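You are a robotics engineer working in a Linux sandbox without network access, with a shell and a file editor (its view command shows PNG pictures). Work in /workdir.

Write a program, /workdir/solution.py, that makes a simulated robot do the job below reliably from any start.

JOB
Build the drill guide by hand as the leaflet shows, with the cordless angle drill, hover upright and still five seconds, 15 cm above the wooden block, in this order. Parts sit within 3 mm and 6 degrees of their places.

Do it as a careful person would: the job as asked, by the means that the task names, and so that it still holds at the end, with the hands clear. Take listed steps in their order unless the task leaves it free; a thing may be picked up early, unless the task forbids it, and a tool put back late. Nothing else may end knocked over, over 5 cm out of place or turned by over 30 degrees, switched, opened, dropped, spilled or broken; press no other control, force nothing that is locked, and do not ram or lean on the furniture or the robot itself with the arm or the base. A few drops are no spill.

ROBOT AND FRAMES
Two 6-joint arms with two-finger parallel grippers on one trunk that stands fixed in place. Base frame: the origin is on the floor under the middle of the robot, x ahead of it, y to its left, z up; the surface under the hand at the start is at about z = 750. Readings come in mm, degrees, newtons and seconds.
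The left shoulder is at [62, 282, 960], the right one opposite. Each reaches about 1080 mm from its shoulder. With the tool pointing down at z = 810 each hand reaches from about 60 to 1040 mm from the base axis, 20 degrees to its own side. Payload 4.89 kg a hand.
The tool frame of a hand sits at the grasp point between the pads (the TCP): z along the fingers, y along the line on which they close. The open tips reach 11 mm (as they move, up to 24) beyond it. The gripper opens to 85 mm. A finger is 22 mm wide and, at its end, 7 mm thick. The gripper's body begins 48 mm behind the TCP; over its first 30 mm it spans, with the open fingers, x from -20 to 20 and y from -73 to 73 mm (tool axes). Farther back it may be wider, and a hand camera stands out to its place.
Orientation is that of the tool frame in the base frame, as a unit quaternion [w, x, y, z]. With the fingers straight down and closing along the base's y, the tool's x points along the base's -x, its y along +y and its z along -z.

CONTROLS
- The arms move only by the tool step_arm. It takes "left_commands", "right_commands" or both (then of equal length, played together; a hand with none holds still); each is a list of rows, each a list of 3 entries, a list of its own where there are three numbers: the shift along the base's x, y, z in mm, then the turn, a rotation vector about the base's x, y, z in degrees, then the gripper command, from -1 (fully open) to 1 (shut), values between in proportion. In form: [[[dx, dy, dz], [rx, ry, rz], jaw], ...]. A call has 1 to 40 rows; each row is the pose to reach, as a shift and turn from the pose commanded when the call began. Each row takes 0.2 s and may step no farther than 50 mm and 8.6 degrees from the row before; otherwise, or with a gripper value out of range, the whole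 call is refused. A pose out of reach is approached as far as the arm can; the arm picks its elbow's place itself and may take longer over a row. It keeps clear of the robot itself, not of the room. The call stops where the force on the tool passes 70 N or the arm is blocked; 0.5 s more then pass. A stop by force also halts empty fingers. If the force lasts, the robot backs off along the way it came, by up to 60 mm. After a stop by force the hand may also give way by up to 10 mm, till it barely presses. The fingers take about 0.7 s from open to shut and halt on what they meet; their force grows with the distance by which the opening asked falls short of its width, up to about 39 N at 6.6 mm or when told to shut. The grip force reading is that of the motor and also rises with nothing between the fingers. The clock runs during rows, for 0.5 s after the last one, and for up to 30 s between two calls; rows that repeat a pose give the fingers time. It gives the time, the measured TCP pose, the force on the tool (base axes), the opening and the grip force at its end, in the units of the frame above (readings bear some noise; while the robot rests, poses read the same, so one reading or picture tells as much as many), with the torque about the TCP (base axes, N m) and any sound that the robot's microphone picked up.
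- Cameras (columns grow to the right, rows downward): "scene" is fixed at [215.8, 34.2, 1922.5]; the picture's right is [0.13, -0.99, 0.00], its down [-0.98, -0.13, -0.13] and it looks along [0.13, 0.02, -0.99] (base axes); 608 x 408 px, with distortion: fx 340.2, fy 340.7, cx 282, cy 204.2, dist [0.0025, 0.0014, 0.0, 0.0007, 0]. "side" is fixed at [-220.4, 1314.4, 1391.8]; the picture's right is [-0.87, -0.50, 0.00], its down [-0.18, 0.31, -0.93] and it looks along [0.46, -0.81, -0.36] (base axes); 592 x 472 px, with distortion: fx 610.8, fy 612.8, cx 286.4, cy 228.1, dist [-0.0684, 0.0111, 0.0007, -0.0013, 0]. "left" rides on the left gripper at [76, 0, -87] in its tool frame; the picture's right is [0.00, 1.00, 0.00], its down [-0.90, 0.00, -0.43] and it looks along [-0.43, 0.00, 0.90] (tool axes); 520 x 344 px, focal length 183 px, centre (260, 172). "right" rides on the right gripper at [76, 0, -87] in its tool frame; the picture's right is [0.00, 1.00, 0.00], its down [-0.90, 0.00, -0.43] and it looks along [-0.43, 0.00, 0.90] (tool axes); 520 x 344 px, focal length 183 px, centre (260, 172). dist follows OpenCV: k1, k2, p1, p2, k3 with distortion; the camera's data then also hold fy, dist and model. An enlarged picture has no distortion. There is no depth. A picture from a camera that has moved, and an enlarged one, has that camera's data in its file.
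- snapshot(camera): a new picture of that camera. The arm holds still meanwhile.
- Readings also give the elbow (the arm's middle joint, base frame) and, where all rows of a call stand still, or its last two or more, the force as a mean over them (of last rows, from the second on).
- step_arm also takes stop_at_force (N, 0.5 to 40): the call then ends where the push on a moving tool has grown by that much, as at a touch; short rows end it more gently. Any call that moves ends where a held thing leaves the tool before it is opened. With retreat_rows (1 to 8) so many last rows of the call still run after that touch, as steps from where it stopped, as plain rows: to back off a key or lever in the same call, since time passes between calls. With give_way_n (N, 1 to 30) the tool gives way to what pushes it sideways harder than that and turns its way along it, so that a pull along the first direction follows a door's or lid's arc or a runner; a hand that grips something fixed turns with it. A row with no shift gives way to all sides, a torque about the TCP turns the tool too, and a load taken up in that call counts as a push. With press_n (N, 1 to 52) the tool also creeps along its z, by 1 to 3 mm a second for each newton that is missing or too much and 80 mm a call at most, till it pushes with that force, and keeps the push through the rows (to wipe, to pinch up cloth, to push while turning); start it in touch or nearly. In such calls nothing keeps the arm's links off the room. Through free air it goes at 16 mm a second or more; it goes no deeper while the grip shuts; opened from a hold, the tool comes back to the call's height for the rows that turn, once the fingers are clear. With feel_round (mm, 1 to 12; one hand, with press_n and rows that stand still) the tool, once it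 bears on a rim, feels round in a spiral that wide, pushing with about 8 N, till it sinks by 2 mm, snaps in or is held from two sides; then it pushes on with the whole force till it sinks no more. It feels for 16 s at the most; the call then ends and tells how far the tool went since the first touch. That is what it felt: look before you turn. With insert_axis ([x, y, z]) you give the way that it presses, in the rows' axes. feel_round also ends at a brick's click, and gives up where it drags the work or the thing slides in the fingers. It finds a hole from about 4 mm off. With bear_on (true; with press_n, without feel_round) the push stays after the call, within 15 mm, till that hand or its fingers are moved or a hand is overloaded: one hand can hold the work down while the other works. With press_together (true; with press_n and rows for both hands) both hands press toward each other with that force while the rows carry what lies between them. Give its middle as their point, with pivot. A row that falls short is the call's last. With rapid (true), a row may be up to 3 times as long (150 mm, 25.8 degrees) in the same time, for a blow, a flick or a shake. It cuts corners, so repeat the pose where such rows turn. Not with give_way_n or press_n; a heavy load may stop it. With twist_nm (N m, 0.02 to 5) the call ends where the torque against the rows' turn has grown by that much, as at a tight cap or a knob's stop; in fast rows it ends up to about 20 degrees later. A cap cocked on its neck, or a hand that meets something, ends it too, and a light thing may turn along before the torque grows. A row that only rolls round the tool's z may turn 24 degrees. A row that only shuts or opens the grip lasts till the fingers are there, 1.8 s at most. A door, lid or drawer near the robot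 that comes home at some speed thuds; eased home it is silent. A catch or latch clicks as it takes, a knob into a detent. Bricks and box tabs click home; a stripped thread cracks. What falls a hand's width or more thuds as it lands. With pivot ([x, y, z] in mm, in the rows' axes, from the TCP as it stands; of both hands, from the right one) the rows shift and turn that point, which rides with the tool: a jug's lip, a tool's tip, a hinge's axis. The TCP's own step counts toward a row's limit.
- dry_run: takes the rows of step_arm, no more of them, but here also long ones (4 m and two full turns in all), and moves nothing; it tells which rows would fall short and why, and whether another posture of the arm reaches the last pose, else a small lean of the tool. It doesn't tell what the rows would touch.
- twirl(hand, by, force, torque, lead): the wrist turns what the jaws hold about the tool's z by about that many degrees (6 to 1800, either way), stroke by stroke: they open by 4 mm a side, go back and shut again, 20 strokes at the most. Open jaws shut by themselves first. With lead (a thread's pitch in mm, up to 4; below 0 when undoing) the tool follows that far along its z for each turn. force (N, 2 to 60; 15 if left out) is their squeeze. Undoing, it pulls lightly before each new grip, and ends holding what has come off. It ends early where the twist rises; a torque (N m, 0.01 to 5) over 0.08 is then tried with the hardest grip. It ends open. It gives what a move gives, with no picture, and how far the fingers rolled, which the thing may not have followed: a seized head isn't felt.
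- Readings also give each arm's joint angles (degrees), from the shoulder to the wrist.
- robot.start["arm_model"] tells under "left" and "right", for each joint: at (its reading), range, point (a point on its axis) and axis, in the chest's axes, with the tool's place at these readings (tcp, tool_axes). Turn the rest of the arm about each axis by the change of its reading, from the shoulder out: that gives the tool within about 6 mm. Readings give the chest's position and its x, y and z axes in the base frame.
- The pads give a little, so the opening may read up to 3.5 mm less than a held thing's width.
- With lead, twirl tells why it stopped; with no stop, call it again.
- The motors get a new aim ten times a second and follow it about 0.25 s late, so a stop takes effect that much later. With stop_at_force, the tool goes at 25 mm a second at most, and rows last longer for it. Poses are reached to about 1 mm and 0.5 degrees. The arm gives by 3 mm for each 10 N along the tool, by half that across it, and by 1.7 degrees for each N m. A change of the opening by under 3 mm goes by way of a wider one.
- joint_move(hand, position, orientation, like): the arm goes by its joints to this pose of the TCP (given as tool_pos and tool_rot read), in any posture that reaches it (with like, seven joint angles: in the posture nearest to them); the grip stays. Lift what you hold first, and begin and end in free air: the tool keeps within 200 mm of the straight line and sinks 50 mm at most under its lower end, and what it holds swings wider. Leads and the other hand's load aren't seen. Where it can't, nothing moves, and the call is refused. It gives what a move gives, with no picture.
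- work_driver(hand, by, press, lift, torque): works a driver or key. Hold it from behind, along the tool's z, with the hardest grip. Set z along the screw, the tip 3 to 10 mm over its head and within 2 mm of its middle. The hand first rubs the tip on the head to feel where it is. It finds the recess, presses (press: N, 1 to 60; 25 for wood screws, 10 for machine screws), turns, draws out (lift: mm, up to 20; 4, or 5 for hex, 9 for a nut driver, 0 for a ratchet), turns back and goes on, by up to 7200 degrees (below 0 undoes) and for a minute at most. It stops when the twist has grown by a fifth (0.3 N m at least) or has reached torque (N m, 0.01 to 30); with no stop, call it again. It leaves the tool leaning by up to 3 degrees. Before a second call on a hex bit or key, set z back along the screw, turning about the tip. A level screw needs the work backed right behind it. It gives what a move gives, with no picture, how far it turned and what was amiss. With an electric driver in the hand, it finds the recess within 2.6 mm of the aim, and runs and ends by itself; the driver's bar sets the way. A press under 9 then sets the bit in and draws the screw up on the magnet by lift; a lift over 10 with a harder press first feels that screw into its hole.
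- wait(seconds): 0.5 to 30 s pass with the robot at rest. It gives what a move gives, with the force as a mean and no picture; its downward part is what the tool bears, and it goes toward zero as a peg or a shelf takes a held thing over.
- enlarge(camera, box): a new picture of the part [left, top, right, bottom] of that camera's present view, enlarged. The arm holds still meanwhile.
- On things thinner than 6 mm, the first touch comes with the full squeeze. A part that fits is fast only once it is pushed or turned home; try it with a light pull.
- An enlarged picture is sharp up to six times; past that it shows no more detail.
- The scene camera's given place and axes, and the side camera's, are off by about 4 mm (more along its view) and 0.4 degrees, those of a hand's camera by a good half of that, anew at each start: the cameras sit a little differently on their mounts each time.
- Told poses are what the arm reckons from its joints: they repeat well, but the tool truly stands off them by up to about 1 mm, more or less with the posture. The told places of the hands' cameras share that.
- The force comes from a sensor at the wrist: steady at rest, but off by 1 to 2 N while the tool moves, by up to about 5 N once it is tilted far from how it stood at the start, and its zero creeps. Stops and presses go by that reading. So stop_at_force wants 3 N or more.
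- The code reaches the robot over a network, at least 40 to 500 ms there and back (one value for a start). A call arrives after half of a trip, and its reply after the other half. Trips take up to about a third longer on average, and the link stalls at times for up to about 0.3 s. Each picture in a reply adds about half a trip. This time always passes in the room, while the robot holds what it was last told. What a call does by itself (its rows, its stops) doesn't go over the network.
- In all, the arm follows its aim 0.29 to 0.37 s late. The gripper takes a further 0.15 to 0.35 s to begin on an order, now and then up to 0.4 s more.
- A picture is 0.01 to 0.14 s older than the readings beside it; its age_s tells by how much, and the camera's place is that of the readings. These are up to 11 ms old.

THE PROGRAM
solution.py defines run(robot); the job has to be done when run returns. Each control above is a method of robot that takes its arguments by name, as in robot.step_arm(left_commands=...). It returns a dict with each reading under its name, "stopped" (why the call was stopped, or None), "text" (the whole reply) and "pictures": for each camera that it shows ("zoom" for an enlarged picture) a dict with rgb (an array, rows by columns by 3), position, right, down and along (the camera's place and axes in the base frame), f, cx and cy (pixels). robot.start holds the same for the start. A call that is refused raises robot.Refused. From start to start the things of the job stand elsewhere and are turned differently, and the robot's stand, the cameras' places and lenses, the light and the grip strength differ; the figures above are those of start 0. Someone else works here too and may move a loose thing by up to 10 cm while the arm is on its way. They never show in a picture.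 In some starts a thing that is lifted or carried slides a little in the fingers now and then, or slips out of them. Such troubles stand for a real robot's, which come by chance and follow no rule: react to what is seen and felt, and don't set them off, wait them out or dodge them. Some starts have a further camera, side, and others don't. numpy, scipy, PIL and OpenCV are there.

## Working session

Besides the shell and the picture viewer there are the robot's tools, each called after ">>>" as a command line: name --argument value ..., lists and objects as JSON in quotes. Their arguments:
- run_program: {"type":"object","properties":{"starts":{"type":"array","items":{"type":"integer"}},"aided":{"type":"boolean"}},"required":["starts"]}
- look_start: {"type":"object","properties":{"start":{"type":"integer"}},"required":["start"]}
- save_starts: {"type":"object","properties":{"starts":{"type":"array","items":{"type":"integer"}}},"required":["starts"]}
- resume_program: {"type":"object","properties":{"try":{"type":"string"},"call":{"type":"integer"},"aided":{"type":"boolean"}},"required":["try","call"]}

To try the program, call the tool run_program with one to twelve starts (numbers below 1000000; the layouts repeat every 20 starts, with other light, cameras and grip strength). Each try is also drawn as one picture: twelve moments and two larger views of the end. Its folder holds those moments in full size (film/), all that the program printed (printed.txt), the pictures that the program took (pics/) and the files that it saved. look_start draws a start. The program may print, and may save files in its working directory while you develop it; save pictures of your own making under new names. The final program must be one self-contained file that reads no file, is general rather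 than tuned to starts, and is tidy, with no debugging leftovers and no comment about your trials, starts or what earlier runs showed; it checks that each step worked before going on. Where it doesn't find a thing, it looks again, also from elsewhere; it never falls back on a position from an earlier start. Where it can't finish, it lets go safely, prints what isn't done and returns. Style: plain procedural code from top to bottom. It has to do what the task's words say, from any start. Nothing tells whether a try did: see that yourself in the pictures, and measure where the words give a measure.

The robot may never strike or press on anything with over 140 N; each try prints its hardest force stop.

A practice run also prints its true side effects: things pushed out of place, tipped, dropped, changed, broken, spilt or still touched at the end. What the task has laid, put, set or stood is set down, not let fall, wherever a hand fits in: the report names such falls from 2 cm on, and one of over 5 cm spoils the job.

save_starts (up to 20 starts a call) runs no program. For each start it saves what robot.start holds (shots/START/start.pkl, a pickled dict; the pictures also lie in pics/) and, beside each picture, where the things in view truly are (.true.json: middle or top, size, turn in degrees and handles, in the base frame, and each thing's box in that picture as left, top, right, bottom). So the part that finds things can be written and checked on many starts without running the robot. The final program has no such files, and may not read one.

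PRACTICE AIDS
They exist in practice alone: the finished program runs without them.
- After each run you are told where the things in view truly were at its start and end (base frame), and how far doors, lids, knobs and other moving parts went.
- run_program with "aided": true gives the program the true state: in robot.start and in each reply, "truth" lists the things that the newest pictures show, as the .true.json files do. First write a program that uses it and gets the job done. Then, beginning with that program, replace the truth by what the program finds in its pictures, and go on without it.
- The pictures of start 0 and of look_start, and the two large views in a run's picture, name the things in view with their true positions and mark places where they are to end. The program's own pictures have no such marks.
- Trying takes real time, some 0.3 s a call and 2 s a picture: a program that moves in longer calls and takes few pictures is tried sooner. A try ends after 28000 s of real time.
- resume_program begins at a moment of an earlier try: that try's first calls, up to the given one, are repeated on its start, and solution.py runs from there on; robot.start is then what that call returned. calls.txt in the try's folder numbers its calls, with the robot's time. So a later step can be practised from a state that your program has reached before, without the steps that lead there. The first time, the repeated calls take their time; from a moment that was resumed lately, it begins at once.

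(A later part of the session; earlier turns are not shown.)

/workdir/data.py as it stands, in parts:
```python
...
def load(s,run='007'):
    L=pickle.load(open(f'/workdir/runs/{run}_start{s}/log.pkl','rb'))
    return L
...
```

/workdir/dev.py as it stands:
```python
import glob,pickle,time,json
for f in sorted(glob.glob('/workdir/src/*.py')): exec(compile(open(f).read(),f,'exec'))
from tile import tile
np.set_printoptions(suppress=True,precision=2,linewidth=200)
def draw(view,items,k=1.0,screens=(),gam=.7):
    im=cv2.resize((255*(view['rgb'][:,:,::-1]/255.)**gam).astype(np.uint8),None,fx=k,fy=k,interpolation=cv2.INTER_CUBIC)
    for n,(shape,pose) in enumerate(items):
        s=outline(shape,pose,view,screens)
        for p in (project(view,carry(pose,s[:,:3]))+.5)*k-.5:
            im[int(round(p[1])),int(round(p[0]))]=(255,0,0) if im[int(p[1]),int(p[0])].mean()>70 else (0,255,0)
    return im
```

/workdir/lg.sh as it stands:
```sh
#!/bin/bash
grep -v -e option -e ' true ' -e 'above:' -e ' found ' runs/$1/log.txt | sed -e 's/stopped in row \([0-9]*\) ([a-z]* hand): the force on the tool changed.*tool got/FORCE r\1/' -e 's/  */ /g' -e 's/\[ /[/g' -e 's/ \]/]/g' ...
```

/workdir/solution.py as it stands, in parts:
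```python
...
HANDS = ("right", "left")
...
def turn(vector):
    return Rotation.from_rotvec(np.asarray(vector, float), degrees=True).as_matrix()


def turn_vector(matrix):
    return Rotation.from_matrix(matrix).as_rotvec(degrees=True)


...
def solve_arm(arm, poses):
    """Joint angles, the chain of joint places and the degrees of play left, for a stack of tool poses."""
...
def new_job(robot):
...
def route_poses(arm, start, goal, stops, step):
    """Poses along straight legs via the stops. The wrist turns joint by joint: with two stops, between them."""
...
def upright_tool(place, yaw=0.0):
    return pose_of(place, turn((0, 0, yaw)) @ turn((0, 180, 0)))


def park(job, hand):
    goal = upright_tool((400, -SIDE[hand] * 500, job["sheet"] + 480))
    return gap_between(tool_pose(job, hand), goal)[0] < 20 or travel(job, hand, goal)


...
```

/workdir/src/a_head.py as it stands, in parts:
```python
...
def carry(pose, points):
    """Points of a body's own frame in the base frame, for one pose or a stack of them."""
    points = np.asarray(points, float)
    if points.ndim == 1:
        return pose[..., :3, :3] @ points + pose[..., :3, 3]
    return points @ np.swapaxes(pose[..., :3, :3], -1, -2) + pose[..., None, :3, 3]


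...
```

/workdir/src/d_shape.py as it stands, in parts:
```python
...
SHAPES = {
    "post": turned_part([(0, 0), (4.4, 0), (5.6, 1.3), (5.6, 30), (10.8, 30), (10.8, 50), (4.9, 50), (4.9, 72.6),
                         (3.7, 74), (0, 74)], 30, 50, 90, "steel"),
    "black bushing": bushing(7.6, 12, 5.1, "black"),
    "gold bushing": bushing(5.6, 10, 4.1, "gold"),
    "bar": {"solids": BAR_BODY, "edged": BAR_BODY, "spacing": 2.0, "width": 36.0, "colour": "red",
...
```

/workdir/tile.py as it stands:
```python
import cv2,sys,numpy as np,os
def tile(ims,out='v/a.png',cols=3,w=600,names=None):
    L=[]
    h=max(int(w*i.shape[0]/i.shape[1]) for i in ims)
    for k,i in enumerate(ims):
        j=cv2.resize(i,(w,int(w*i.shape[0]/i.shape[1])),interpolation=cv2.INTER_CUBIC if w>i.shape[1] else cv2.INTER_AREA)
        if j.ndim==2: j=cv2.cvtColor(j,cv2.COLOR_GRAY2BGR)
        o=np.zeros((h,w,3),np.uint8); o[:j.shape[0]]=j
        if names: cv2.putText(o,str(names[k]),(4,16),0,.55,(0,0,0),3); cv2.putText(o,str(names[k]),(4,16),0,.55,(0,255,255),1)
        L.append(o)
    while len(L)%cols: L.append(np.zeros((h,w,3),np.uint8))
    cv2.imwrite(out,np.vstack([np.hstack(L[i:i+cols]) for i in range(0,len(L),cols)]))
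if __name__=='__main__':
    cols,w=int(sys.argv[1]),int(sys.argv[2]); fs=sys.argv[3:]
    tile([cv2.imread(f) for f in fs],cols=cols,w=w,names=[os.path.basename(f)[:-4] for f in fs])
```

```bash
cd /workdir && ls runs/008_start1 runs/008_start1/film; grep -n -E ' (27[0-9]|28[0-9])\.' runs/008_start1/calls.txt | cut -c1-330 | head -20; ./lg.sh 008_start13 | tail -22; ./lg.sh 008_start5 | grep -v -e 'held' -e spot -e ' pre ' -e width -e FORCE| head -70
```

```text
runs/008_start1:
calls.txt
film
film.png
log.pkl
log.txt
pics
printed.txt
solution.py

runs/008_start1/film:
00_0s.png
01_36s.png
02_63s.png
03_89s.png
04_128s.png
05_161s.png
06_195s.png
07_244s.png
08_317s.png
09_398s.png
10_493s.png
11_602s.png
104:104 270.2 s step_arm
105:105 278.2 s step_arm
106:106 278.6 s enlarge
107:107 281.7 s step_arm
108:108 283.0 s step_arm
109:109 284.4 s step_arm
110:110 285.7 s step_arm
111:111 287.1 s step_arm
 297 #58 loose black (494.6 121.0 760.8) 0.74 was (494.5 121.6 760.6)
 297 #58 take black left tool z [0. 0.26 -0.97] in part [-0. -5.83 50.5] [0. 0.26 -0.97] gap 8 cost 2.49
 311 #59 pre (494.6 121.1 761.0) 0.74
 318 #59 width 24.0 22.8 [-0.3, 0.2, -0.2]
 318 #60 held black kept [-0.9 0.5 -0.5 0.1 0.1 -0.1] 0.67 free [-0.5 0.6 -1.3 0.1 -0. -0.1] 0.68
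 321 #61 held black kept [-0.1 0. -0.1 0.1 -0.1 -0.] 0.76 free [0.4 0. -0.9 0.1 -0.1 -0.] 0.76
 324 #61 stop: stopped in row 9 (left hand): the held thing left the tool; the commanded pose is now the measured one [152.9 31.9] [0.0, -0.6, -1.1]
 326 #62 seat bar (438.0 195.9 876.3 y178.0 l0.0) 0.54 was (438.0 195.8 876.3 y177.9 l0.0)
 329 #62 TROUBLE the black slipped out
 335 #62 NO ROUTE [439.6 189.03 1004.64] [282.5 360. 1290.31]
 340 #63 NO ROUTE [439.6 189.03 1004.64] [682.5 310. 1290.31]
 340 #63 NO ROUTE [282.33 -100.07 1290.42] [682.5 -50. 1290.31]
 340 #63 TROUBLE the hands can't get over the work top
 343 #63 NO ROUTE [439.6 188.98 1004.48] [282.5 270. 1290.31]
 355 #68 spot black [517.5 127.5 760.31] 0.43 (497.7 122.6 768.9 y9.6 l80.1) 0.53
 355 #70 spot gold [560. 115. 760.31] 0.57 (560.7 115.8 760.5) 0.63
 355 #72 spot gold [460. -102.5 760.31] 0.47 (456.3 -129.5 766.5 y84.6 l79.8) 0.54
 355 #72 TROUBLE no hand can get at the black
 370 #73 NO ROUTE [572.42 -140. 1290.29] [282.5 -280. 1290.31]
 370 #73 NO ROUTE [282.47 179.89 1290.3] [682.5 130. 1290.31]
 370 #73 NO ROUTE [572.42 -140. 1290.29] [682.5 -230. 1290.31]
 370 #73 TROUBLE the hands can't get over the work top
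 54 #12 cal right 7 [-3.01 -0.85 -4.3 -0.05 0.09 -0.27 843.75 102.74 849.62 -44.99] 0.35 0.13
 93 #19 cal left 7 [0.41 -1.37 -1.22 0.09 -0.35 -0.25 844.39 101.93 849.27 -45.07] 0.27 0.1
 101 #21 NO ROUTE [437.31 170.08 1290.11] [727.5 120. 1290.27]
 101 #21 NO ROUTE [437.46 -290.01 1290.46] [727.5 -240. 1290.27]
 137 #35 loose post (628.5 -69.9 760.7) 0.42 was (626.5 -69.6 760.7)
 137 #35 take post left tool z [0.22 -0.13 -0.97] in part [-5.07 2.93 58.61] [0.22 -0.13 -0.97] gap 8 cost 1.44
 160 #39 seat block (844.3 102.0 849.2 y-45.1 l0.0) 0.89 was (842.7 102.2 849.3 y-45.2 l0.0)
 170 #40 down: miss [0. 0.18 1.52] [-1.5, 0.0, 7.0] before -0.7
 175 #41 sits post [0.13 0.09 0.82] 0.8 0.5
 184 #43 loose post (660.2 97.9 760.7) 0.49 was (658.4 98.1 760.7)
 184 #43 take post left tool z [-0. 0. -1.] in part [-0. -0. 56.59] [0. 0. -1.] gap 8 cost 0.77
 208 #47 seat block (844.3 102.0 849.2 y-45.1 l0.1) 0.94 was (844.3 102.0 849.2 y-45.1 l0.0)
 216 #48 down: miss [0.1 0.01 2.05] [0.5, 0.1, 0.2] before -1.1
 225 #49 down: miss [0.54 0.01 3.57] [0.5, 0.2, 0.4] before -1.3
 237 #50 down: miss [0.43 0.5 33.42] [-0.4, 0.2, 1.1] before -0.6
 250 #51 down: miss [0.59 -0.04 33.16] [0.0, 0.2, 1.1] before -0.6
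 260 #51 TROUBLE the post doesn't go in
 270 #51 down: miss [0.26 -0.19 11.02] [-0.5, 0.3, 1.3] before -0.9
 286 #53 NO ROUTE [435.09 254.86 1290.37] [835. 205. 1290.27]
 286 #53 NO ROUTE [435.15 -205.09 1290.16] [835. -155. 1290.27]
 314 #65 loose post (661.2 98.0 760.8) 0.47 was (658.8 98.1 760.8)
 314 #65 take post left tool z [-0. 0. -1.] in part [-0. -0. 56.59] [0. 0. -1.] gap 8 cost 0.79
 336 #69 seat block (842.6 101.7 849.2 y-45.1 l0.1) 0.94 was (844.3 102.0 849.2 y-45.1 l0.1)
 345 #70 down: miss [0.21 -0.2 0.88] [-1.3, 0.3, 7.6] before -1.2
 350 #71 sits post [-0. -0.14 0.39] 0.7 0.58
 361 #73 loose bar (374.6 21.8 776.6 y38.2 l25.8) 0.87 was (372.4 22.2 777.8 y38.3 l25.0)
 361 #73 take bar left tool z [0.19 -0.24 -0.95] in part [-0. -3.2 17.77] [0. 0.14 -0.99] gap 7 cost 2.38
 384 #77 seat post (898.2 48.3 819.2 y-45.1 l0.1) 0.53 was (896.4 47.8 819.2 y-45.1 l0.1)
 384 #77 seat post (789.2 156.4 819.3 y-45.1 l0.1) 0.49 was (788.8 155.8 819.3 y-45.1 l0.1)
 393 #78 down: miss [0.44 -0.45 2.12] [0.1, 0.1, 0.1] before -2.2
 401 #79 down: miss [0.26 0.29 2.15] [-1.6, 0.8, 6.2] before -2.5
 418 #79 feel: None time: 418.2 | left_tool_pos: [841.7, 106.8, 897.6] | left_tool_rot: [0.058, 0.922, -0.382, -0.032] | left_force: [-0.5, 2.6, 5.3] | left_mean force: [0.41, -0.15, 5.13] |
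 425 #80 down: miss [0.43 -0.75 26.33] [-0.7, 0.7, 0.8] before -0.4
 440 #81 down: miss [0.32 0.19 25.86] [0.2, 0.3, 0.2] before -2.8
 454 #81 TROUBLE the bar doesn't go in
 468 #81 down: miss [-0.03 -0.66 7.76] [0.0, -1.0, -1.7] before -2.0
 482 #83 NO ROUTE [434.9 165.04 1290.34] [725. 115. 1290.27]
 482 #83 NO ROUTE [434.9 -294.89 1290.25] [725. -245. 1290.27]
 482 #83 block moved (835.6 104.5 849.3 y-46.0 l0.0) (842.6 101.7 849.2 y-45.1 l0.1)
 510 #93 loose bar (374.8 20.6 772.7 y39.1 l6.8) 0.91 was (372.9 21.4 772.4 y39.2 l8.3)
 510 #93 take bar left tool z [0.08 -0.08 -0.99] in part [-0. 0. 17.99] [0. 0. -1.] gap 7 cost 0.71
 534 #97 seat post (894.0 48.9 819.3 y-46.0 l0.0) 0.54 was (890.4 50.1 819.3 y-46.0 l0.0)
 534 #97 seat post (786.5 158.8 819.3 y-46.0 l0.0) 0.43 was (783.1 159.9 819.3 y-46.0 l0.0)
 542 #98 down: miss [-0.29 -0.51 2.04] [0.3, -1.5, 6.0] before -1.9
 550 #99 down: miss [-0.06 0.23 2.05] [0.3, -0.7, -0.3] before -2.1
 567 #99 feel: None time: 567.3 | left_tool_pos: [835.4, 105.3, 900.4] | left_tool_rot: [-0.001, 0.925, -0.38, 0.0] | left_force: [1.0, -5.8, 4.9] | left_mean force: [0.26, 0.01, 5.51] | lef
 573 #100 sits bar [-2.08 -1.31 1.06] 0.8 0.4
 580 #102 loose black (721.5 84.4 760.8) 0.7 was (720.1 84.6 760.8)
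 580 #102 take black left tool z [0. -0. -1.] in part [-0. -0. 48.47] [0. 0. -1.] gap 8 cost 1.87
 601 #106 seat bar (835.5 105.1 876.3 y-45.0 l0.0) 0.49 was (840.2 103.8 876.3 y-45.6 l0.0)
 609 #107 down: miss [-0.33 0.35 1.26] [-1.7, 0.2, 7.3] before -0.6
 614 #108 sits black [-0.13 0.19 0.78] 0.1 0.8
 624 #110 loose gold (711.4 -9.6 760.6) 0.66 was (709.6 -9.5 760.6)
 624 #110 take gold left tool z [-0. -0. -1.] in part [-0. 0. 48.65] [0. -0. -1.] gap 8 cost 1.86
 644 #114 seat bar (835.2 105.4 876.3 y-44.9 l0.0) 0.79 was (835.5 105.1 876.3 y-45.0 l0.0)
 652 #115 down: miss [0.61 -0.28 0.84] [0.9, -2.2, 6.8] before 0.0
 657 #116 sits gold [0.13 -0.31 0.46] 0.2 0.84
 666 #118 loose gold (739.6 -62.4 760.8) 0.74 was (737.7 -61.9 760.6)
 666 #118 take gold left tool z [0. 0. -1.] in part [-0. 0. 48.65] [0. 0. -1.] gap 8 cost 1.6
 690 #122 seat bar (835.2 105.5 876.3 y-44.9 l0.1) 0.44 was (835.2 105.4 876.3 y-44.9 l0.0)
 698 #123 down: miss [0.3 0.11 1.11] [0.4, -1.4, 7.4] before 0.0
 704 #124 sits gold [0.16 -0.19 0.55] 0.1 0.85
 715 #126 sits post [0.66 0.06 -0.09] 0.2 0.17
 715 #126 sits post [0.3 1.83 0.16] 0.8 0.1
 715 #126 sits bar [-0.54 -0.64 1.15] 0.7 0.83
 715 #126 sits black [-0.9 -0.19 1.09] 0.2 0.74
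 715 #126 sits gold [-0.78 -0.22 0.99] 0.5 0.73
 715 #126 sits gold [-0.34 -0.11 0.8] 0.4 0.6
 715 #126 TROUBLE not in its place: post
 725 #128 NO ROUTE [435. 74.78 1289.94] [835. 25. 1290.27]
```

```bash
cd /workdir && cat > show.py <<'E'
# show.py RUN_startN idx... : logged views with the model of the state after them
from dev import *
import sys
def show(args,cols=4,w=480):
    ims=[];names=[]
    for a in args:
        if 'start' in a: L=pickle.load(open(f'runs/{a}/log.pkl','rb'))['log']; continue
        i=int(a); v=L[i]; n=L[min(i+1,len(L)-1)]
        items=[]
        for t in n['things']:
            if n['held'] is not None and t['kind']==n['held']['kind'] and np.allclose(t['pose'],n['held']['pose']) and v['held'] is not None: items.append((SHAPES[t['kind']],v['tool']@t['grip']))
            else: items.append((SHAPES[t['kind']],t['pose']))
        items=[(s,p) for s,p in items if (p[:3,3]-v['pose'][:3,3])@v['pose'][:3,2]>0 or s is SHAPES['drill']]
        ims.append(draw(v,items,w/520)); names.append(f"{i} {v['tag']}")
    tile(ims,cols=cols,w=w,names=names)
if __name__=='__main__': show(sys.argv[1:])
E
python3 show.py 008_start0 84 85 86 87 88 89 008_start5 47 48 49 50 51; grep -e feel -e held runs/008_start5/log.txt | sed -n 4,12p | cut -c1-150;  ./lg.sh 008_start13 | grep -e spot -e take -e loose | head -12
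```

```text
  200 #45 held post kept [ 0.7 -0.  -0.3  0.   1.8  0. ] 0.47 free [ 0.4 -0.  -0.6  0.   1.5  0. ] 0.48
  203 #46 held post kept [-0.3 -0.  -0.1 -0.  -0.2  0. ] 0.53 free [-0.5  0.  -1.  -0.  -1.2  0. ] 0.51
  210 #48 held post kept [-0.1  0.   0.   0.  -0.2 -0. ] 0.27 free [-0.5  0.1  1.8 -0.  -1.1 -0. ] 0.5
  219 #49 held post kept [-0. -0. -0. -0. -0.  0.] 0.48 free [-0.1 -0.   0.5 -0.   0.4  0. ] 0.49
  230 #49    feel: stopped in row 3 (left hand): it sank and bears again, or is held from two sides; the commanded pose is now the measured one time: 
  234 #50 held post kept [ 0.1 -0.   0.2  0.  -0.6 -0. ] 0.47 free [ 0.4 -0.   1.5  0.   0.5 -0. ] 0.49
  243 #50    feel: stopped in row 3 (left hand): it sank and bears again, or is held from two sides; the commanded pose is now the measured one time: 
  246 #51 held post kept [-0.1 -0.   0.1  0.  -0.3 -0. ] 0.51 free [ 0.  -0.   0.7  0.   0.3 -0. ] 0.49
  256 #51    feel: stopped in row 3 (left hand): it sank and bears again, or is held from two sides; the commanded pose is now the measured one time: 
 120 #24 spot black [495. 122.5 760.31] 0.44 (494.5 121.6 760.6) 0.58
 120 #26 spot gold [560. 115. 760.31] 0.58 (560.7 115.7 760.5) 0.62
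 120 #28 spot gold [467.5 -10. 760.31] 0.33 (467.7 -12.6 760.5) 0.62
 120 #30 spot post [425. 12.5 760.31] 0.39 (427.4 11.4 760.5) 0.48
 120 #32 spot post [380. -162.5 760.31] 0.37 (382.6 -163.9 760.5) 0.53
 153 #34 loose post (382.5 -164.0 760.7) 0.55 was (382.6 -163.9 760.5)
 153 #34 take post left tool z [-0. 0. -1.] in part [0. 0. 56.59] [-0. -0. -1.] gap 8 cost 1.09
 201 #42 loose post (427.5 11.3 760.8) 0.39 was (427.4 11.4 760.5)
 201 #42 take post left tool z [0. 0. -1.] in part [-0. 0. 56.59] [0. 0. -1.] gap 8 cost 0.84
 252 #50 loose bar (262.9 -35.8 779.0 y-84.6 l40.3) 0.87 was (262.1 -35.3 778.3 y-84.7 l40.0)
 252 #50 take bar left tool z [0.53 0.05 -0.85] in part [-0. 3.2 20.27] [0. -0.14 -0.99] gap 7 cost 3.97
 297 #58 loose black (494.6 121.0 760.8) 0.74 was (494.5 121.6 760.6)
```

View /workdir/v/a.png

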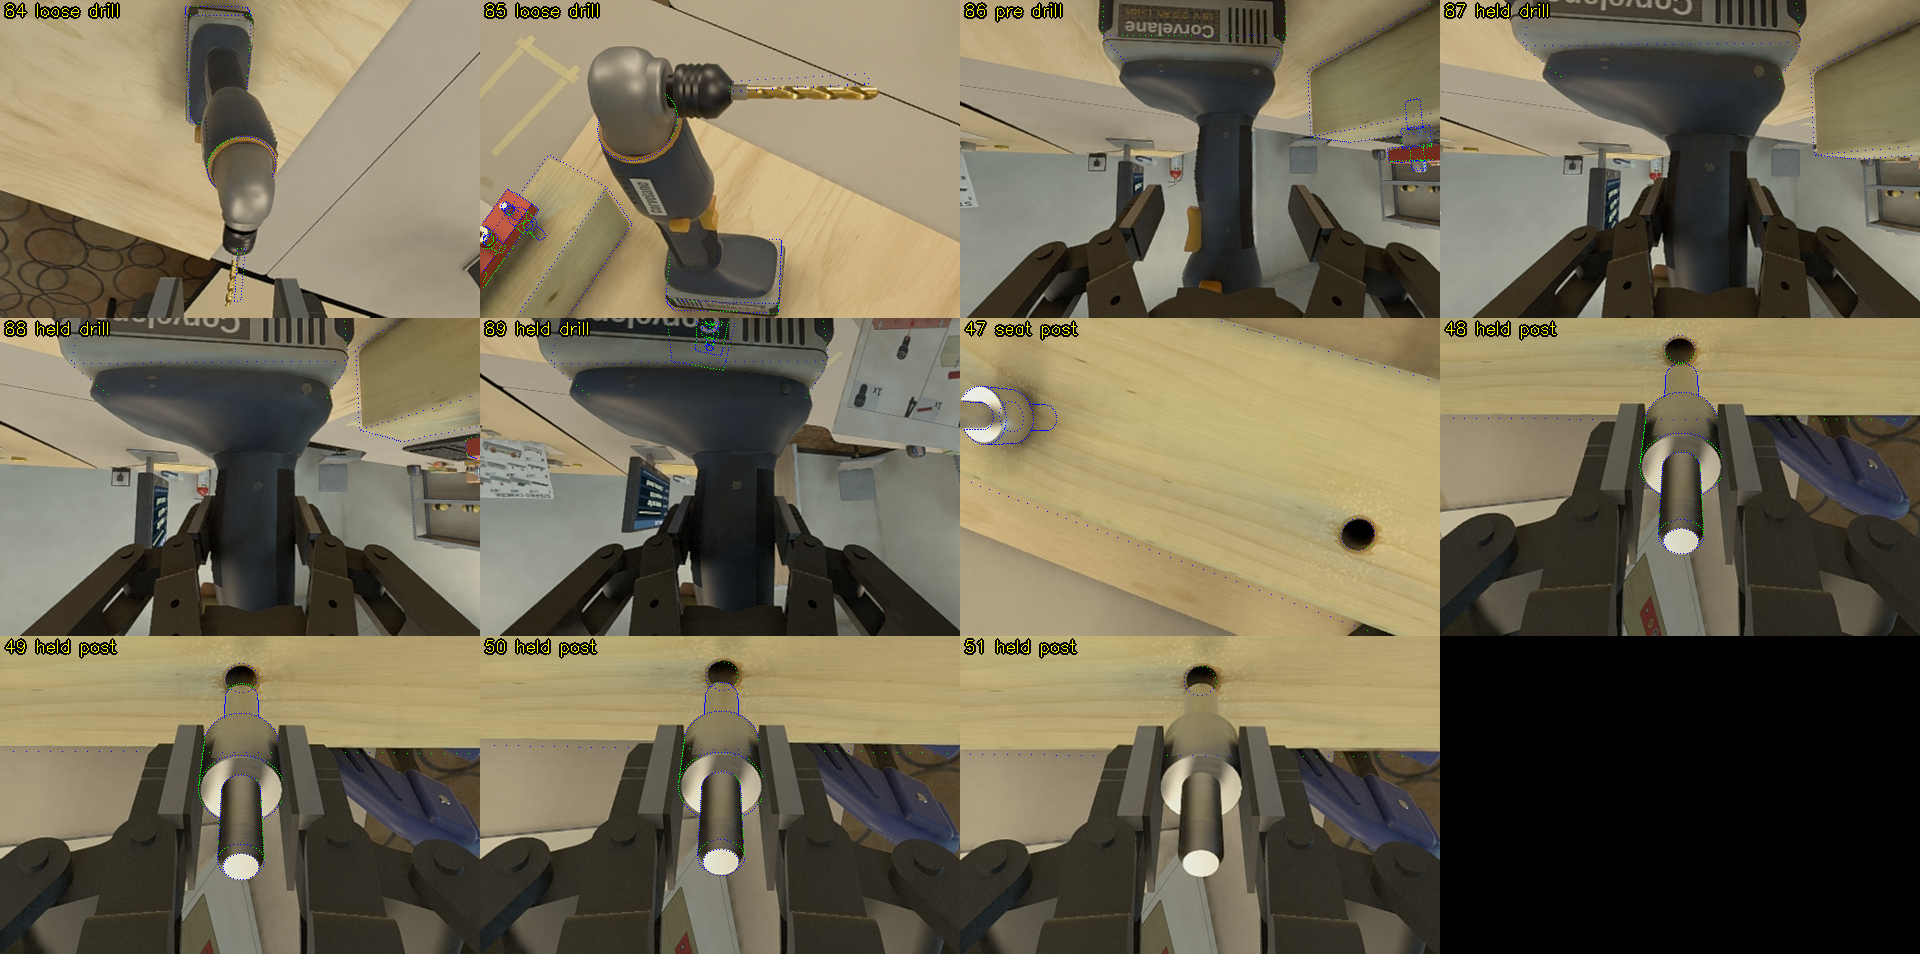

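```bash
cd /workdir && cat > moves.py <<'E'
import pickle,sys,numpy as np
for r in sys.argv[1:]:
    L=pickle.load(open(f'runs/{r}/log.pkl','rb'))['log']; seen=[]
    print(r)
    for i,v in enumerate(L):
        for t in v['truth'] or []:
            if any(n in t['name'] for n in ('post','guide bar','bushing','block','angle drill','board')):
                k=[s for s in seen if s[0]==t['name'] and np.linalg.norm(np.subtract(s[1],t['centre']))<5]
                if k: k[0][2]=i
                else:
                    if i>8 and t['foot_top_z'][0]<(775 if 'angle' not in t['name'] else 825): print('  ',i,v['tag'],v['hand'],v['tool'][:3,3].round(),t['name'],t['centre'],t['yaw'],t['tilt'],'| last seen',[(s[1],s[2]) for s in seen if s[0]==t['name'] and s[1][2]<810])
                    seen.append([t['name'],t['centre'],i])
E
python3 moves.py 008_start{0,1,5,6,11,13}
cp solution.py v/keep.py; cat >> solution.py <<'E'

def run(robot):
    job = new_job(robot)
    rng = np.random.default_rng(1); out = []
    for hand in HANDS:
        park(job, hand)
    hand = "left"
    while len(out) < 500:
        lean = rng.uniform(0, 75) if rng.random() < .6 else rng.uniform(0, 25)
        g = upright_tool((rng.uniform(150, 520), rng.uniform(-350, 400), rng.uniform(770, 1250)), rng.uniform(0, 360))
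        g[:3, :3] = turn(turn((0, 0, rng.uniform(0, 360))) @ (lean, 0, 0)) @ g[:3, :3]
        if solve_arm(job["arm"][hand], g[None])[2][0] < 4: continue
        aim = job["aim"][hand]
        poses = route_poses(job["arm"][hand], aim, g, [np.array([650, 200, 1100.])], 60)
        poses = poses[::-1][::1 + len(poses) // 12][::-1]
        if solve_arm(job["arm"][hand], poses)[2].min() < 4: continue
        rows = [[(p[:3, 3] - aim[:3, 3]).tolist(), turn_vector(p[:3, :3] @ aim[:3, :3].T).tolist(), -1] for p in poses]
        try: r = robot.dry_run(left_commands=rows)
        except robot.Refused as e: r = {"text": "REFUSED " + str(e)}
        out.append((poses, r))
    pickle.dump((out, job["arm"]), open("dry.pkl", "wb"))
E
```

```text
008_start0
008_start1
   90 after bar right [564. 268. 950.] wooden block [547.0, 256.0, 806.0] 89.0 0 | last seen [([556.0, 258.0, 806.0], 89)]
008_start5
   80 held bar left [841. 105. 929.] wooden block [818.0, 109.0, 806.0] 45.0 0 | last seen [([823.0, 107.0, 806.0], 79)]
008_start6
008_start11
008_start13
   44 held post left [427.  11. 817.] gold drill bushing [457.0, -112.0, 771.0] 177.0 79 | last seen [([560.0, 116.0, 779.0], 44), ([467.0, -12.0, 779.0], 43)]
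   62 seat black bushing left [475. 238. 988.] black drill bushing [514.0, 126.0, 773.0] 108.0 79 | last seen [([494.0, 122.0, 779.0], 60)]
```

>>> run_program --starts '[1]' --aided true

```text
start 1: the program ran to its end; ended at 188 s after 502 calls; force stops 0; side effects: none; picture: runs/009_start1/film.png
truly, at the start (base frame, mm): guide post middle [561.0, -54.0, 799.0], turned -66.0 degrees; guide post middle [672.0, 175.0, 799.0], turned 5.0 degrees; guide bar middle [319.0, 108.0, 777.0], turned -102.0 degrees; gold drill bushing middle [474.0, -104.0, 779.0], turned 36.0 degrees; black drill bushing middle [521.0, 65.0, 779.0], turned -179.0 degrees; gold drill bushing middle [596.0, 175.0, 779.0], turned 91.0 degrees; cordless angle drill middle [728.0, 63.0, 956.0], turned -65.0 degrees; wooden block middle [556.0, 258.0, 806.0], turned 90.0 degrees; gold drill bit middle [755.0, 5.0, 1074.0], turned -36.0 degrees; drill chuck middle [737.0, 44.0, 1074.0], turned to -0.0 degrees (shut 0.0, open 360.0); drill direction switch middle [725.0, 70.0, 974.0], slid to -0.0 (shut -5.0, open 5.0); drill trigger middle [730.0, 59.0, 941.0], slid to -0.0 (shut 0.0, open 7.0); guide parts board middle [385.0, -10.0, 781.0], turned -90.0 degrees; plywood sheet middle [581.0, 42.0, 756.0], turned 90.0 degrees; two amp-hour battery pack middle [729.0, 60.0, 798.0], turned -65.0 degrees; bar clamp middle [424.0, 355.0, 681.0], turned 152.0 degrees
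truly, at the end (base frame, mm): guide post middle [561.0, -54.0, 799.0], turned -66.0 degrees; guide post middle [672.0, 175.0, 799.0], turned 5.0 degrees; guide bar middle [319.0, 108.0, 777.0], turned -102.0 degrees; gold drill bushing middle [474.0, -104.0, 779.0], turned 36.0 degrees; black drill bushing middle [521.0, 65.0, 779.0], turned -179.0 degrees; gold drill bushing middle [596.0, 175.0, 779.0], turned 91.0 degrees; cordless angle drill middle [728.0, 63.0, 956.0], turned -65.0 degrees; wooden block middle [556.0, 258.0, 806.0], turned 90.0 degrees
truly, parts that move: drill chuck turns from 0 (shut) to 360 (open) degrees: -0 at the start, -0 to -0 on the way, -0 at the end; drill direction switch slides from -5 (shut) to 5 (open) mm: -0 at the start, -0 to -0 on the way, -0 at the end; drill trigger slides from 0 (shut) to 7 (open) mm: -0 at the start, -0 to -0 on the way, -0 at the end
```

```bash
cd /workdir && python3 show.py 008_start13 41 42 43 44 45 60 61 62; ./lg.sh 008_start13 | sed -n 17,24p; python3 - <<'E'
from dev import *
import collections,re
out,arm=pickle.load(open('runs/009_start1/dry.pkl','rb'))
print(out[0][1])
C=collections.Counter(re.sub(r'[-\d.]+','#',r['text'])[:230] for p,r in out)
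for k,n in C.most_common(8): print(n,k)
print([r for p,r in out if len(r['text'])>150][0])
E
```

```text
 186 #39 down: miss [0.26 0.25 0.53] [-2.3, 0.7, 7.8] before -1.0
 191 #40 sits post [0.45 0.22 0.25] 0.5 0.54
 201 #42 loose post (427.5 11.3 760.8) 0.39 was (427.4 11.4 760.5)
 201 #42 take post left tool z [0. 0. -1.] in part [-0. 0. 56.59] [0. 0. -1.] gap 8 cost 0.84
 214 #43 pre (427.7 11.2 761.0 y0.0 l0.1) 0.54
 221 #43 width 21.1 23.6 [-0.2, 0.5, 0.6]
 221 #44 held post kept [0.4 -0.3 -0.3 0.1 1.2 0.] 0.52 free [0.5 -0.4 -0.8 0.1 0.9 0.] 0.53
 224 #45 held post kept [-0. -0. -0.1 0. 0. -0.] 0.52 free [0. -0. -0.7 0. -0.4 -0.] 0.54
{'stopped': None, 'text': 'every row is in reach', 'every row is in reach': '', 'truth': [{'name': 'guide post', 'centre': [561.0, -54.0, 799.0], 'size': [22.0, 22.0, 74.0], 'yaw': -66.0, 'tilt': 0, 'foot_top_z': [762.0, 836.0]}, {'name': 'guide post', 'centre': [672.0, 175.0, 799.0], 'size': [22.0, 22.0, 74.0], 'yaw': 5.0, 'tilt': 0, 'foot_top_z': [762.0, 836.0]}, {'name': 'guide bar', 'centre': [319.0, 108.0, 777.0], 'size': [190.0, 36.0, 14.0], 'yaw': -102.0, 'tilt': 28, 'foot_top_z': [762.0, 791.0]}, {'name': 'gold drill bushing', 'centre': [474.0, -104.0, 779.0], 'size': [20.0, 20.0, 35.0], 'yaw': 36.0, 'tilt': 0, 'foot_top_z': [762.0, 797.0]}, {'name': 'black drill bushing', 'centre': [521.0, 65.0, 779.0], 'size': [24.0, 24.0, 35.0], 'yaw': -179.0, 'tilt': 0, 'foot_top_z': [762.0, 797.0]}, {'name': 'gold drill bushing', 'centre': [596.0, 175.0, 779.0], 'size': [20.0, 20.0, 35.0], 'yaw': 91.0, 'tilt': 0, 'foot_top_z': [762.0, 797.0]}, {'name': 'cordless angle drill', 'centre': [728.0, 63.0, 956.0], 'size': [119.0, 70.0, 274.0], 'yaw': -65.0, 'tilt': 0, 'foot_top_z': [818.0, 1093.0]}, {'name': 'wooden block', 'centre': [556.0, 258.0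, 806.0], 'size': [89.0, 355.0, 89.0], 'yaw': 90.0, 'tilt': 0, 'foot_top_z': [762.0, 851.0]}], 'pictures': {}}
434 every row is in reach
12 left hand would fall short: row #, # (row #: joint # at its end (# is at the shoulder); short by # mm and # degrees; another posture of the arm reaches the last pose)
10 left hand would fall short: row #, #, # (row #: joint # at its end (# is at the shoulder); short by # mm and # degrees; another posture of the arm reaches the last pose)
7 left hand would fall short: row # (row #: the arm would meet the other arm; short by # mm and # degrees; no clear posture reaches the last pose from here; it does with the tool turned by [#, #, #] degrees about the base axes)
6 left hand would fall short: row # (row #: the arm would meet the robot's body; short by # mm and # degrees; no clear posture reaches the last pose from here; it does with the tool turned by [#, #, #] degrees about the base axes)
6 left hand would fall short: row #, # (row #: the arm would meet the other arm; short by # mm and # degrees; no clear posture reaches the last pose from here; it does with the tool turned by [#, #, #] degrees about the base axes)
6 left hand would fall short: row #, #, # (row #: the arm would meet the other arm; short by # mm and # degrees; no clear posture reaches the last pose from here)
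6 left hand would fall short: row #, # (row #: the arm would meet the other arm; short by # mm and # degrees; no clear posture reaches the last pose from here)
{'stopped': None, 'text': 'left hand would fall short: row 10, 11, 12 (row 10: joint 6 at its end (1 is at the shoulder); short by 10.0 mm and 33.0 degrees; another posture of the arm reaches the last pose)', 'left hand would fall short': 'row 10, 11, 12 (row 10: joint 6 at its end (1 is at the shoulder); short by 10.0 mm and 33.0 degrees; another posture of the arm reaches the last pose)', 'truth': [{'name': 'guide post', 'centre': [561.0, -54.0, 799.0], 'size': [22.0, 22.0, 74.0], 'yaw': -66.0, 'tilt': 0, 'foot_top_z': [762.0, 836.0]}, {'name': 'guide post', 'centre': [672.0, 175.0, 799.0], 'size': [22.0, 22.0, 74.0], 'yaw': 5.0, 'tilt': 0, 'foot_top_z': [762.0, 836.0]}, {'name': 'guide bar', 'centre': [319.0, 108.0, 777.0], 'size': [190.0, 36.0, 14.0], 'yaw': -102.0, 'tilt': 28, 'foot_top_z': [762.0, 791.0]}, {'name': 'gold drill bushing', 'centre': [474.0, -104.0, 779.0], 'size': [20.0, 20.0, 35.0], 'yaw': 36.0, 'tilt': 0, 'foot_top_z': [762.0, 797.0]}, {'name': 'black drill bushing', 'centre': [521.0, 65.0, 779.0], 'size': [24.0, 24.0, 35.0], 'yaw': -179.0, 'tilt': 0, 'foot_top_z': [762.0, 797.0]}, {'name': 'gold drill bushing', 'centre': [596.0, 175.0, 779.0], 'size': [20.0, 20.0, 35.0], 'yaw': 91.0, 'tilt': 0, 'foot_top_z': [762.0, 797.0]}, {'name': 'cordless angle drill', 'centre': [728.0, 63.0, 956.0], 'size': [119.0, 70.0, 274.0], 'yaw': -65.0, 'tilt': 0, 'foot_top_z': [818.0, 1093.0]}, {'name': 'wooden block', 'centre': [556.0, 258.0, 806.0], 'size': [89.0, 355.0, 89.0], 'yaw': 90.0, 'tilt': 0, 'foot_top_z': [762.0, 851.0]}], 'pictures': {}}
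```

View /workdir/v/a.png

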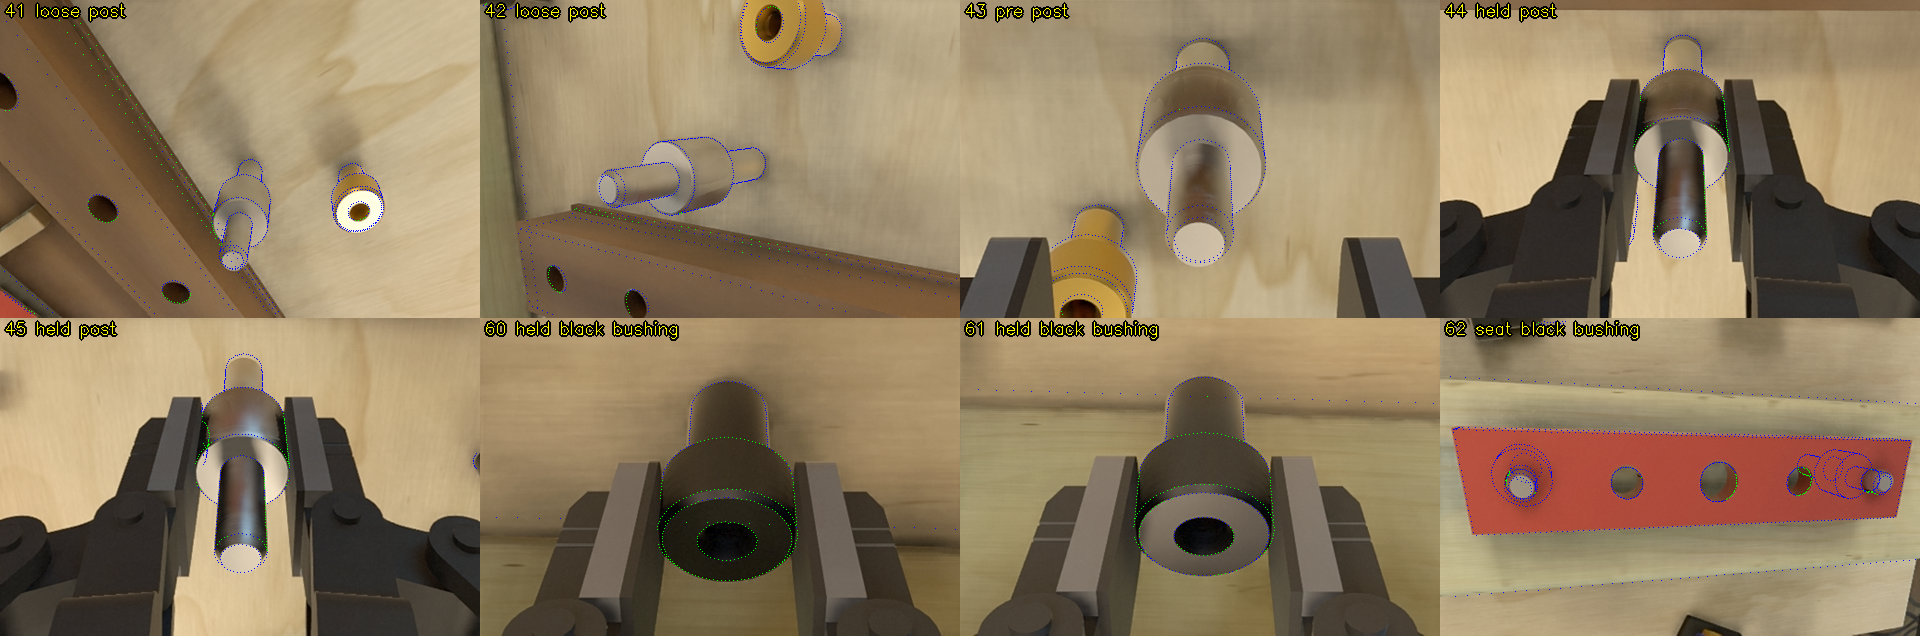

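```bash
cd /workdir && cat > t10.py <<'E'
from dev import *
import re
out,arm=pickle.load(open('runs/009_start1/dry.pkl','rb'))
print(arm['left'])
park_pose=upright_tool((400,-500,1242))
ch=solve_arm(arm['right'],park_pose[None])[1][0]; print(ch)
for poses,r in out:
    if 'short' in r['text']:
        row=int(re.search(r'\(row (\d+)',r['text']).group(1))-1
        a,c,_=solve_arm(arm['left'],poses)
        why=r['text'].split(': ')[2].split('; no')[0].split('; an')[0]
        if 'joint 6' in why and np.random.rand()<.8: continue
        print(why[18:70],'tcp',poses[row,:3,3].round(),'cam',carry(poses[row],(85,0,-100)).round(),'wr',c[row,5].round(),'kn',c[row,4].round(),a[row-1:row+1,5].round() if 'joint' in why else '')
E
python3 t10.py | sed 's/  */ /g;s/\. / /g;s/\.\]/]/g'
```

```text
{'foot': array([ 60 , 420 , 959.9]), 'side': -1.0, 'upper': np.float64(424.98951557909896), 'fore': np.float64(392.0231035694796), 'offset': np.float64(133.98523), 'link': np.float64(100.00880161380998), 'tool': np.float64(242.01595662287397), 'range': array([[-170., 170],
 [ -95., 112],
 [ 2., 164],
 [ -66., 273],
 [-170., 170],
 [-175., 175]])}
[[ 138.4 -311.31 959.9 ]
 [ 17.79 -224.31 1358.03]
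 [ -60.61 -333 1358.03]
 [ 240.45 -550.16 1484.12]
 [ 318.85 -441.46 1484.12]
 [ 400 -500 1484.12]]
 the other arm; short by 15.0 mm and 1.0 degrees tcp [ 229 -250 1013] cam [ 266 -151 1090] wr [ 367 -210 1207] kn [ 309 -133 1233] 
 the robot's body; short by 23.0 mm and 3.0 degrees tcp [400 -34 782] cam [ 292 -108 797] wr [192 -33 906] kn [152 29 838] 
 the other arm; short by 25.0 mm and 1.0 degrees tcp [ 258 -203 946] cam [ 153 -225 1023] wr [ 178 -152 1169] kn [ 138 -66 1135] 
 the other arm; short by 50.0 mm and 6.0 degrees tcp [ 286 -131 941] cam [ 255 -139 1068] wr [ 145 -261 1088] kn [ 117 -177 1136] 
 the other arm; short by 83.0 mm and 4.0 degrees tcp [ 213 -303 805] cam [ 196 -377 912] wr [ 203 -279 1045] kn [ 165 -187 1034] 
 the other arm; short by 69.0 mm and 7.0 degrees tcp [ 177 -301 1019] cam [ 229 -233 1119] wr [ 125 -239 1248] kn [ 97 -148 1217] 
 (1 is at the shoulder); short by 8.0 mm and 28.0 de tcp [ 289 -160 878] cam [ 416 -138 899] wr [ 433 -59 1044] kn [ 358 2 1071] [-146 -153]
 the other arm; short by 9.0 mm and 0.0 degrees tcp [ 157 -148 954] cam [ 88 -175 1062] wr [ 192 -177 1192] kn [ 150 -88 1208] 
 (1 is at the shoulder); short by 14.0 mm and 25.0 d tcp [ 267 -132 882] cam [ 362 -149 971] wr [ 314 -78 1113] kn [ 249 -2 1108] [-145 -157]
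 the other arm; short by 40.0 mm and 2.0 degrees tcp [ 251 -272 1122] cam [ 136 -240 1174] wr [ 151 -236 1339] kn [ 119 -146 1309] 
 (1 is at the shoulder); short by 4.0 mm and 27.0 de tcp [389 42 942] cam [ 503 53 1007] wr [ 470 81 1167] kn [ 382 122 1191] [-155 -159]
 the other arm; short by 62.0 mm and 6.0 degrees tcp [ 204 -275 1077] cam [ 235 -217 1191] wr [ 149 -290 1312] kn [ 119 -195 1311] 
 the robot's body; short by 6.0 mm and 1.0 degrees tcp [210 201 772] cam [275 261 869] wr [ 257 173 1008] kn [ 170 216 1030] 
 the robot's body; short by 10.0 mm and 2.0 degrees tcp [ 171 32 1069] cam [ 71 -52 1069] wr [ -16 -32 1209] kn [ -29 64 1235] 
 the other arm; short by 28.0 mm and 3.0 degrees tcp [ 178 -255 1025] cam [ 241 -208 1130] wr [ 164 -264 1266] kn [ 130 -169 1268] 
 the other arm; short by 12.0 mm and 0.0 degrees tcp [ 242 -192 927] cam [ 156 -211 1024] wr [ 231 -180 1168] kn [ 183 -93 1162] 
 (1 is at the shoulder); short by 12.0 mm and 46.0 d tcp [ 337 -206 969] cam [ 410 -212 1078] wr [ 314 -178 1208] kn [ 257 -97 1193] [-129 -137]
 the robot's body; short by 17.0 mm and 2.0 degrees tcp [ 304 395 1063] cam [ 209 477 1022] wr [ 196 601 1131] kn [ 195 570 1225] 
 the other arm; short by 28.0 mm and 3.0 degrees tcp [ 205 -129 999] cam [ 187 -257 1022] wr [ 140 -276 1180] kn [ 114 -196 1235] 
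 the robot's body; short by 4.0 mm and 1.0 degrees tcp [ 415 266 1163] cam [ 315 191 1203] wr [ 370 37 1228] kn [ 324 69 1311] 
 the other arm; short by 72.0 mm and 7.0 degrees tcp [ 246 -129 897] cam [ 144 -174 966] wr [ 164 -336 994] kn [ 149 -289 1081] 
 the other arm; short by 61.0 mm and 4.0 degrees tcp [ 182 -150 856] cam [ 142 -266 900] wr [ 178 -277 1062] kn [ 147 -195 1111] 
 (1 is at the shoulder); short by 7.0 mm and 34.0 de tcp [478 22 822] cam [566 8 918] wr [ 486 -4 1063] kn [ 402 49 1071] [-140 -150]
 the other arm; short by 13.0 mm and 0.0 degrees tcp [ 225 -213 1208] cam [ 115 -238 1276] wr [ 151 -240 1437] kn [ 118 -146 1438] 
 the robot's body; short by 21.0 mm and 227.0 degree tcp [236 363 834] cam [354 359 891] wr [ 332 347 1055] kn [ 242 326 1093] 
 the other arm; short by 12.0 mm and 1.0 degrees tcp [ 277 -184 893] cam [ 218 -274 968] wr [ 335 -362 1046] kn [ 304 -306 1123] 
 the robot's body; short by 51.0 mm and 159.0 degree tcp [252 309 866] cam [370 367 861] wr [368 500 959] kn [ 337 474 1051] 
 the other arm; short by 13.0 mm and 0.0 degrees tcp [ 261 -264 867] cam [ 216 -199 972] wr [ 308 -241 1103] kn [ 256 -156 1105] 
 the other arm; short by 11.0 mm and 1.0 degrees tcp [ 217 -85 1098] cam [ 183 -188 1171] wr [ 140 -135 1322] kn [ 103 -43 1330] 
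 the other arm; short by 16.0 mm and 1.0 degrees tcp [ 229 -242 1114] cam [ 139 -287 1199] wr [ 165 -215 1346] kn [ 129 -124 1326] 
 the other arm; short by 38.0 mm and 3.0 degrees tcp [ 351 -180 829] cam [ 247 -153 904] wr [ 222 -281 1006] kn [ 182 -192 1029] 
 the other arm; short by 32.0 mm and 1.0 degrees tcp [ 175 -292 1144] cam [ 101 -262 1248] wr [ 162 -341 1381] kn [ 132 -247 1398] 
 the other arm; short by 26.0 mm and 1.0 degrees tcp [ 167 -260 1121] cam [ 100 -344 1196] wr [ 170 -349 1346] kn [ 141 -260 1381] 
 the other arm; short by 56.0 mm and 315.0 degrees tcp [ 264 -108 1217] cam [ 221 -63 1333] wr [ 60 -27 1321] kn [ 42 30 1241] 
 the other arm; short by 17.0 mm and 0.0 degrees tcp [ 198 -170 870] cam [ 134 -207 979] wr [ 243 -213 1103] kn [ 198 -127 1128] 
 the other arm; short by 36.0 mm and 1.0 degrees tcp [ 183 -252 1015] cam [ 141 -293 1132] wr [ 264 -277 1241] kn [ 220 -191 1266] 
 the other arm; short by 29.0 mm and 2.0 degrees tcp [ 313 -244 1141] cam [ 203 -177 1169] wr [ 164 -203 1327] kn [ 131 -120 1283] 
 the robot's body; short by 19.0 mm and 3.0 degrees tcp [ 158 -187 1050] cam [ 46 -215 1112] wr [ -22 -73 1163] kn [ -29 -8 1087] 
 the other arm; short by 22.0 mm and 1.0 degrees tcp [ 262 -262 855] cam [ 218 -227 974] wr [ 286 -327 1087] kn [ 243 -241 1116] 
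```

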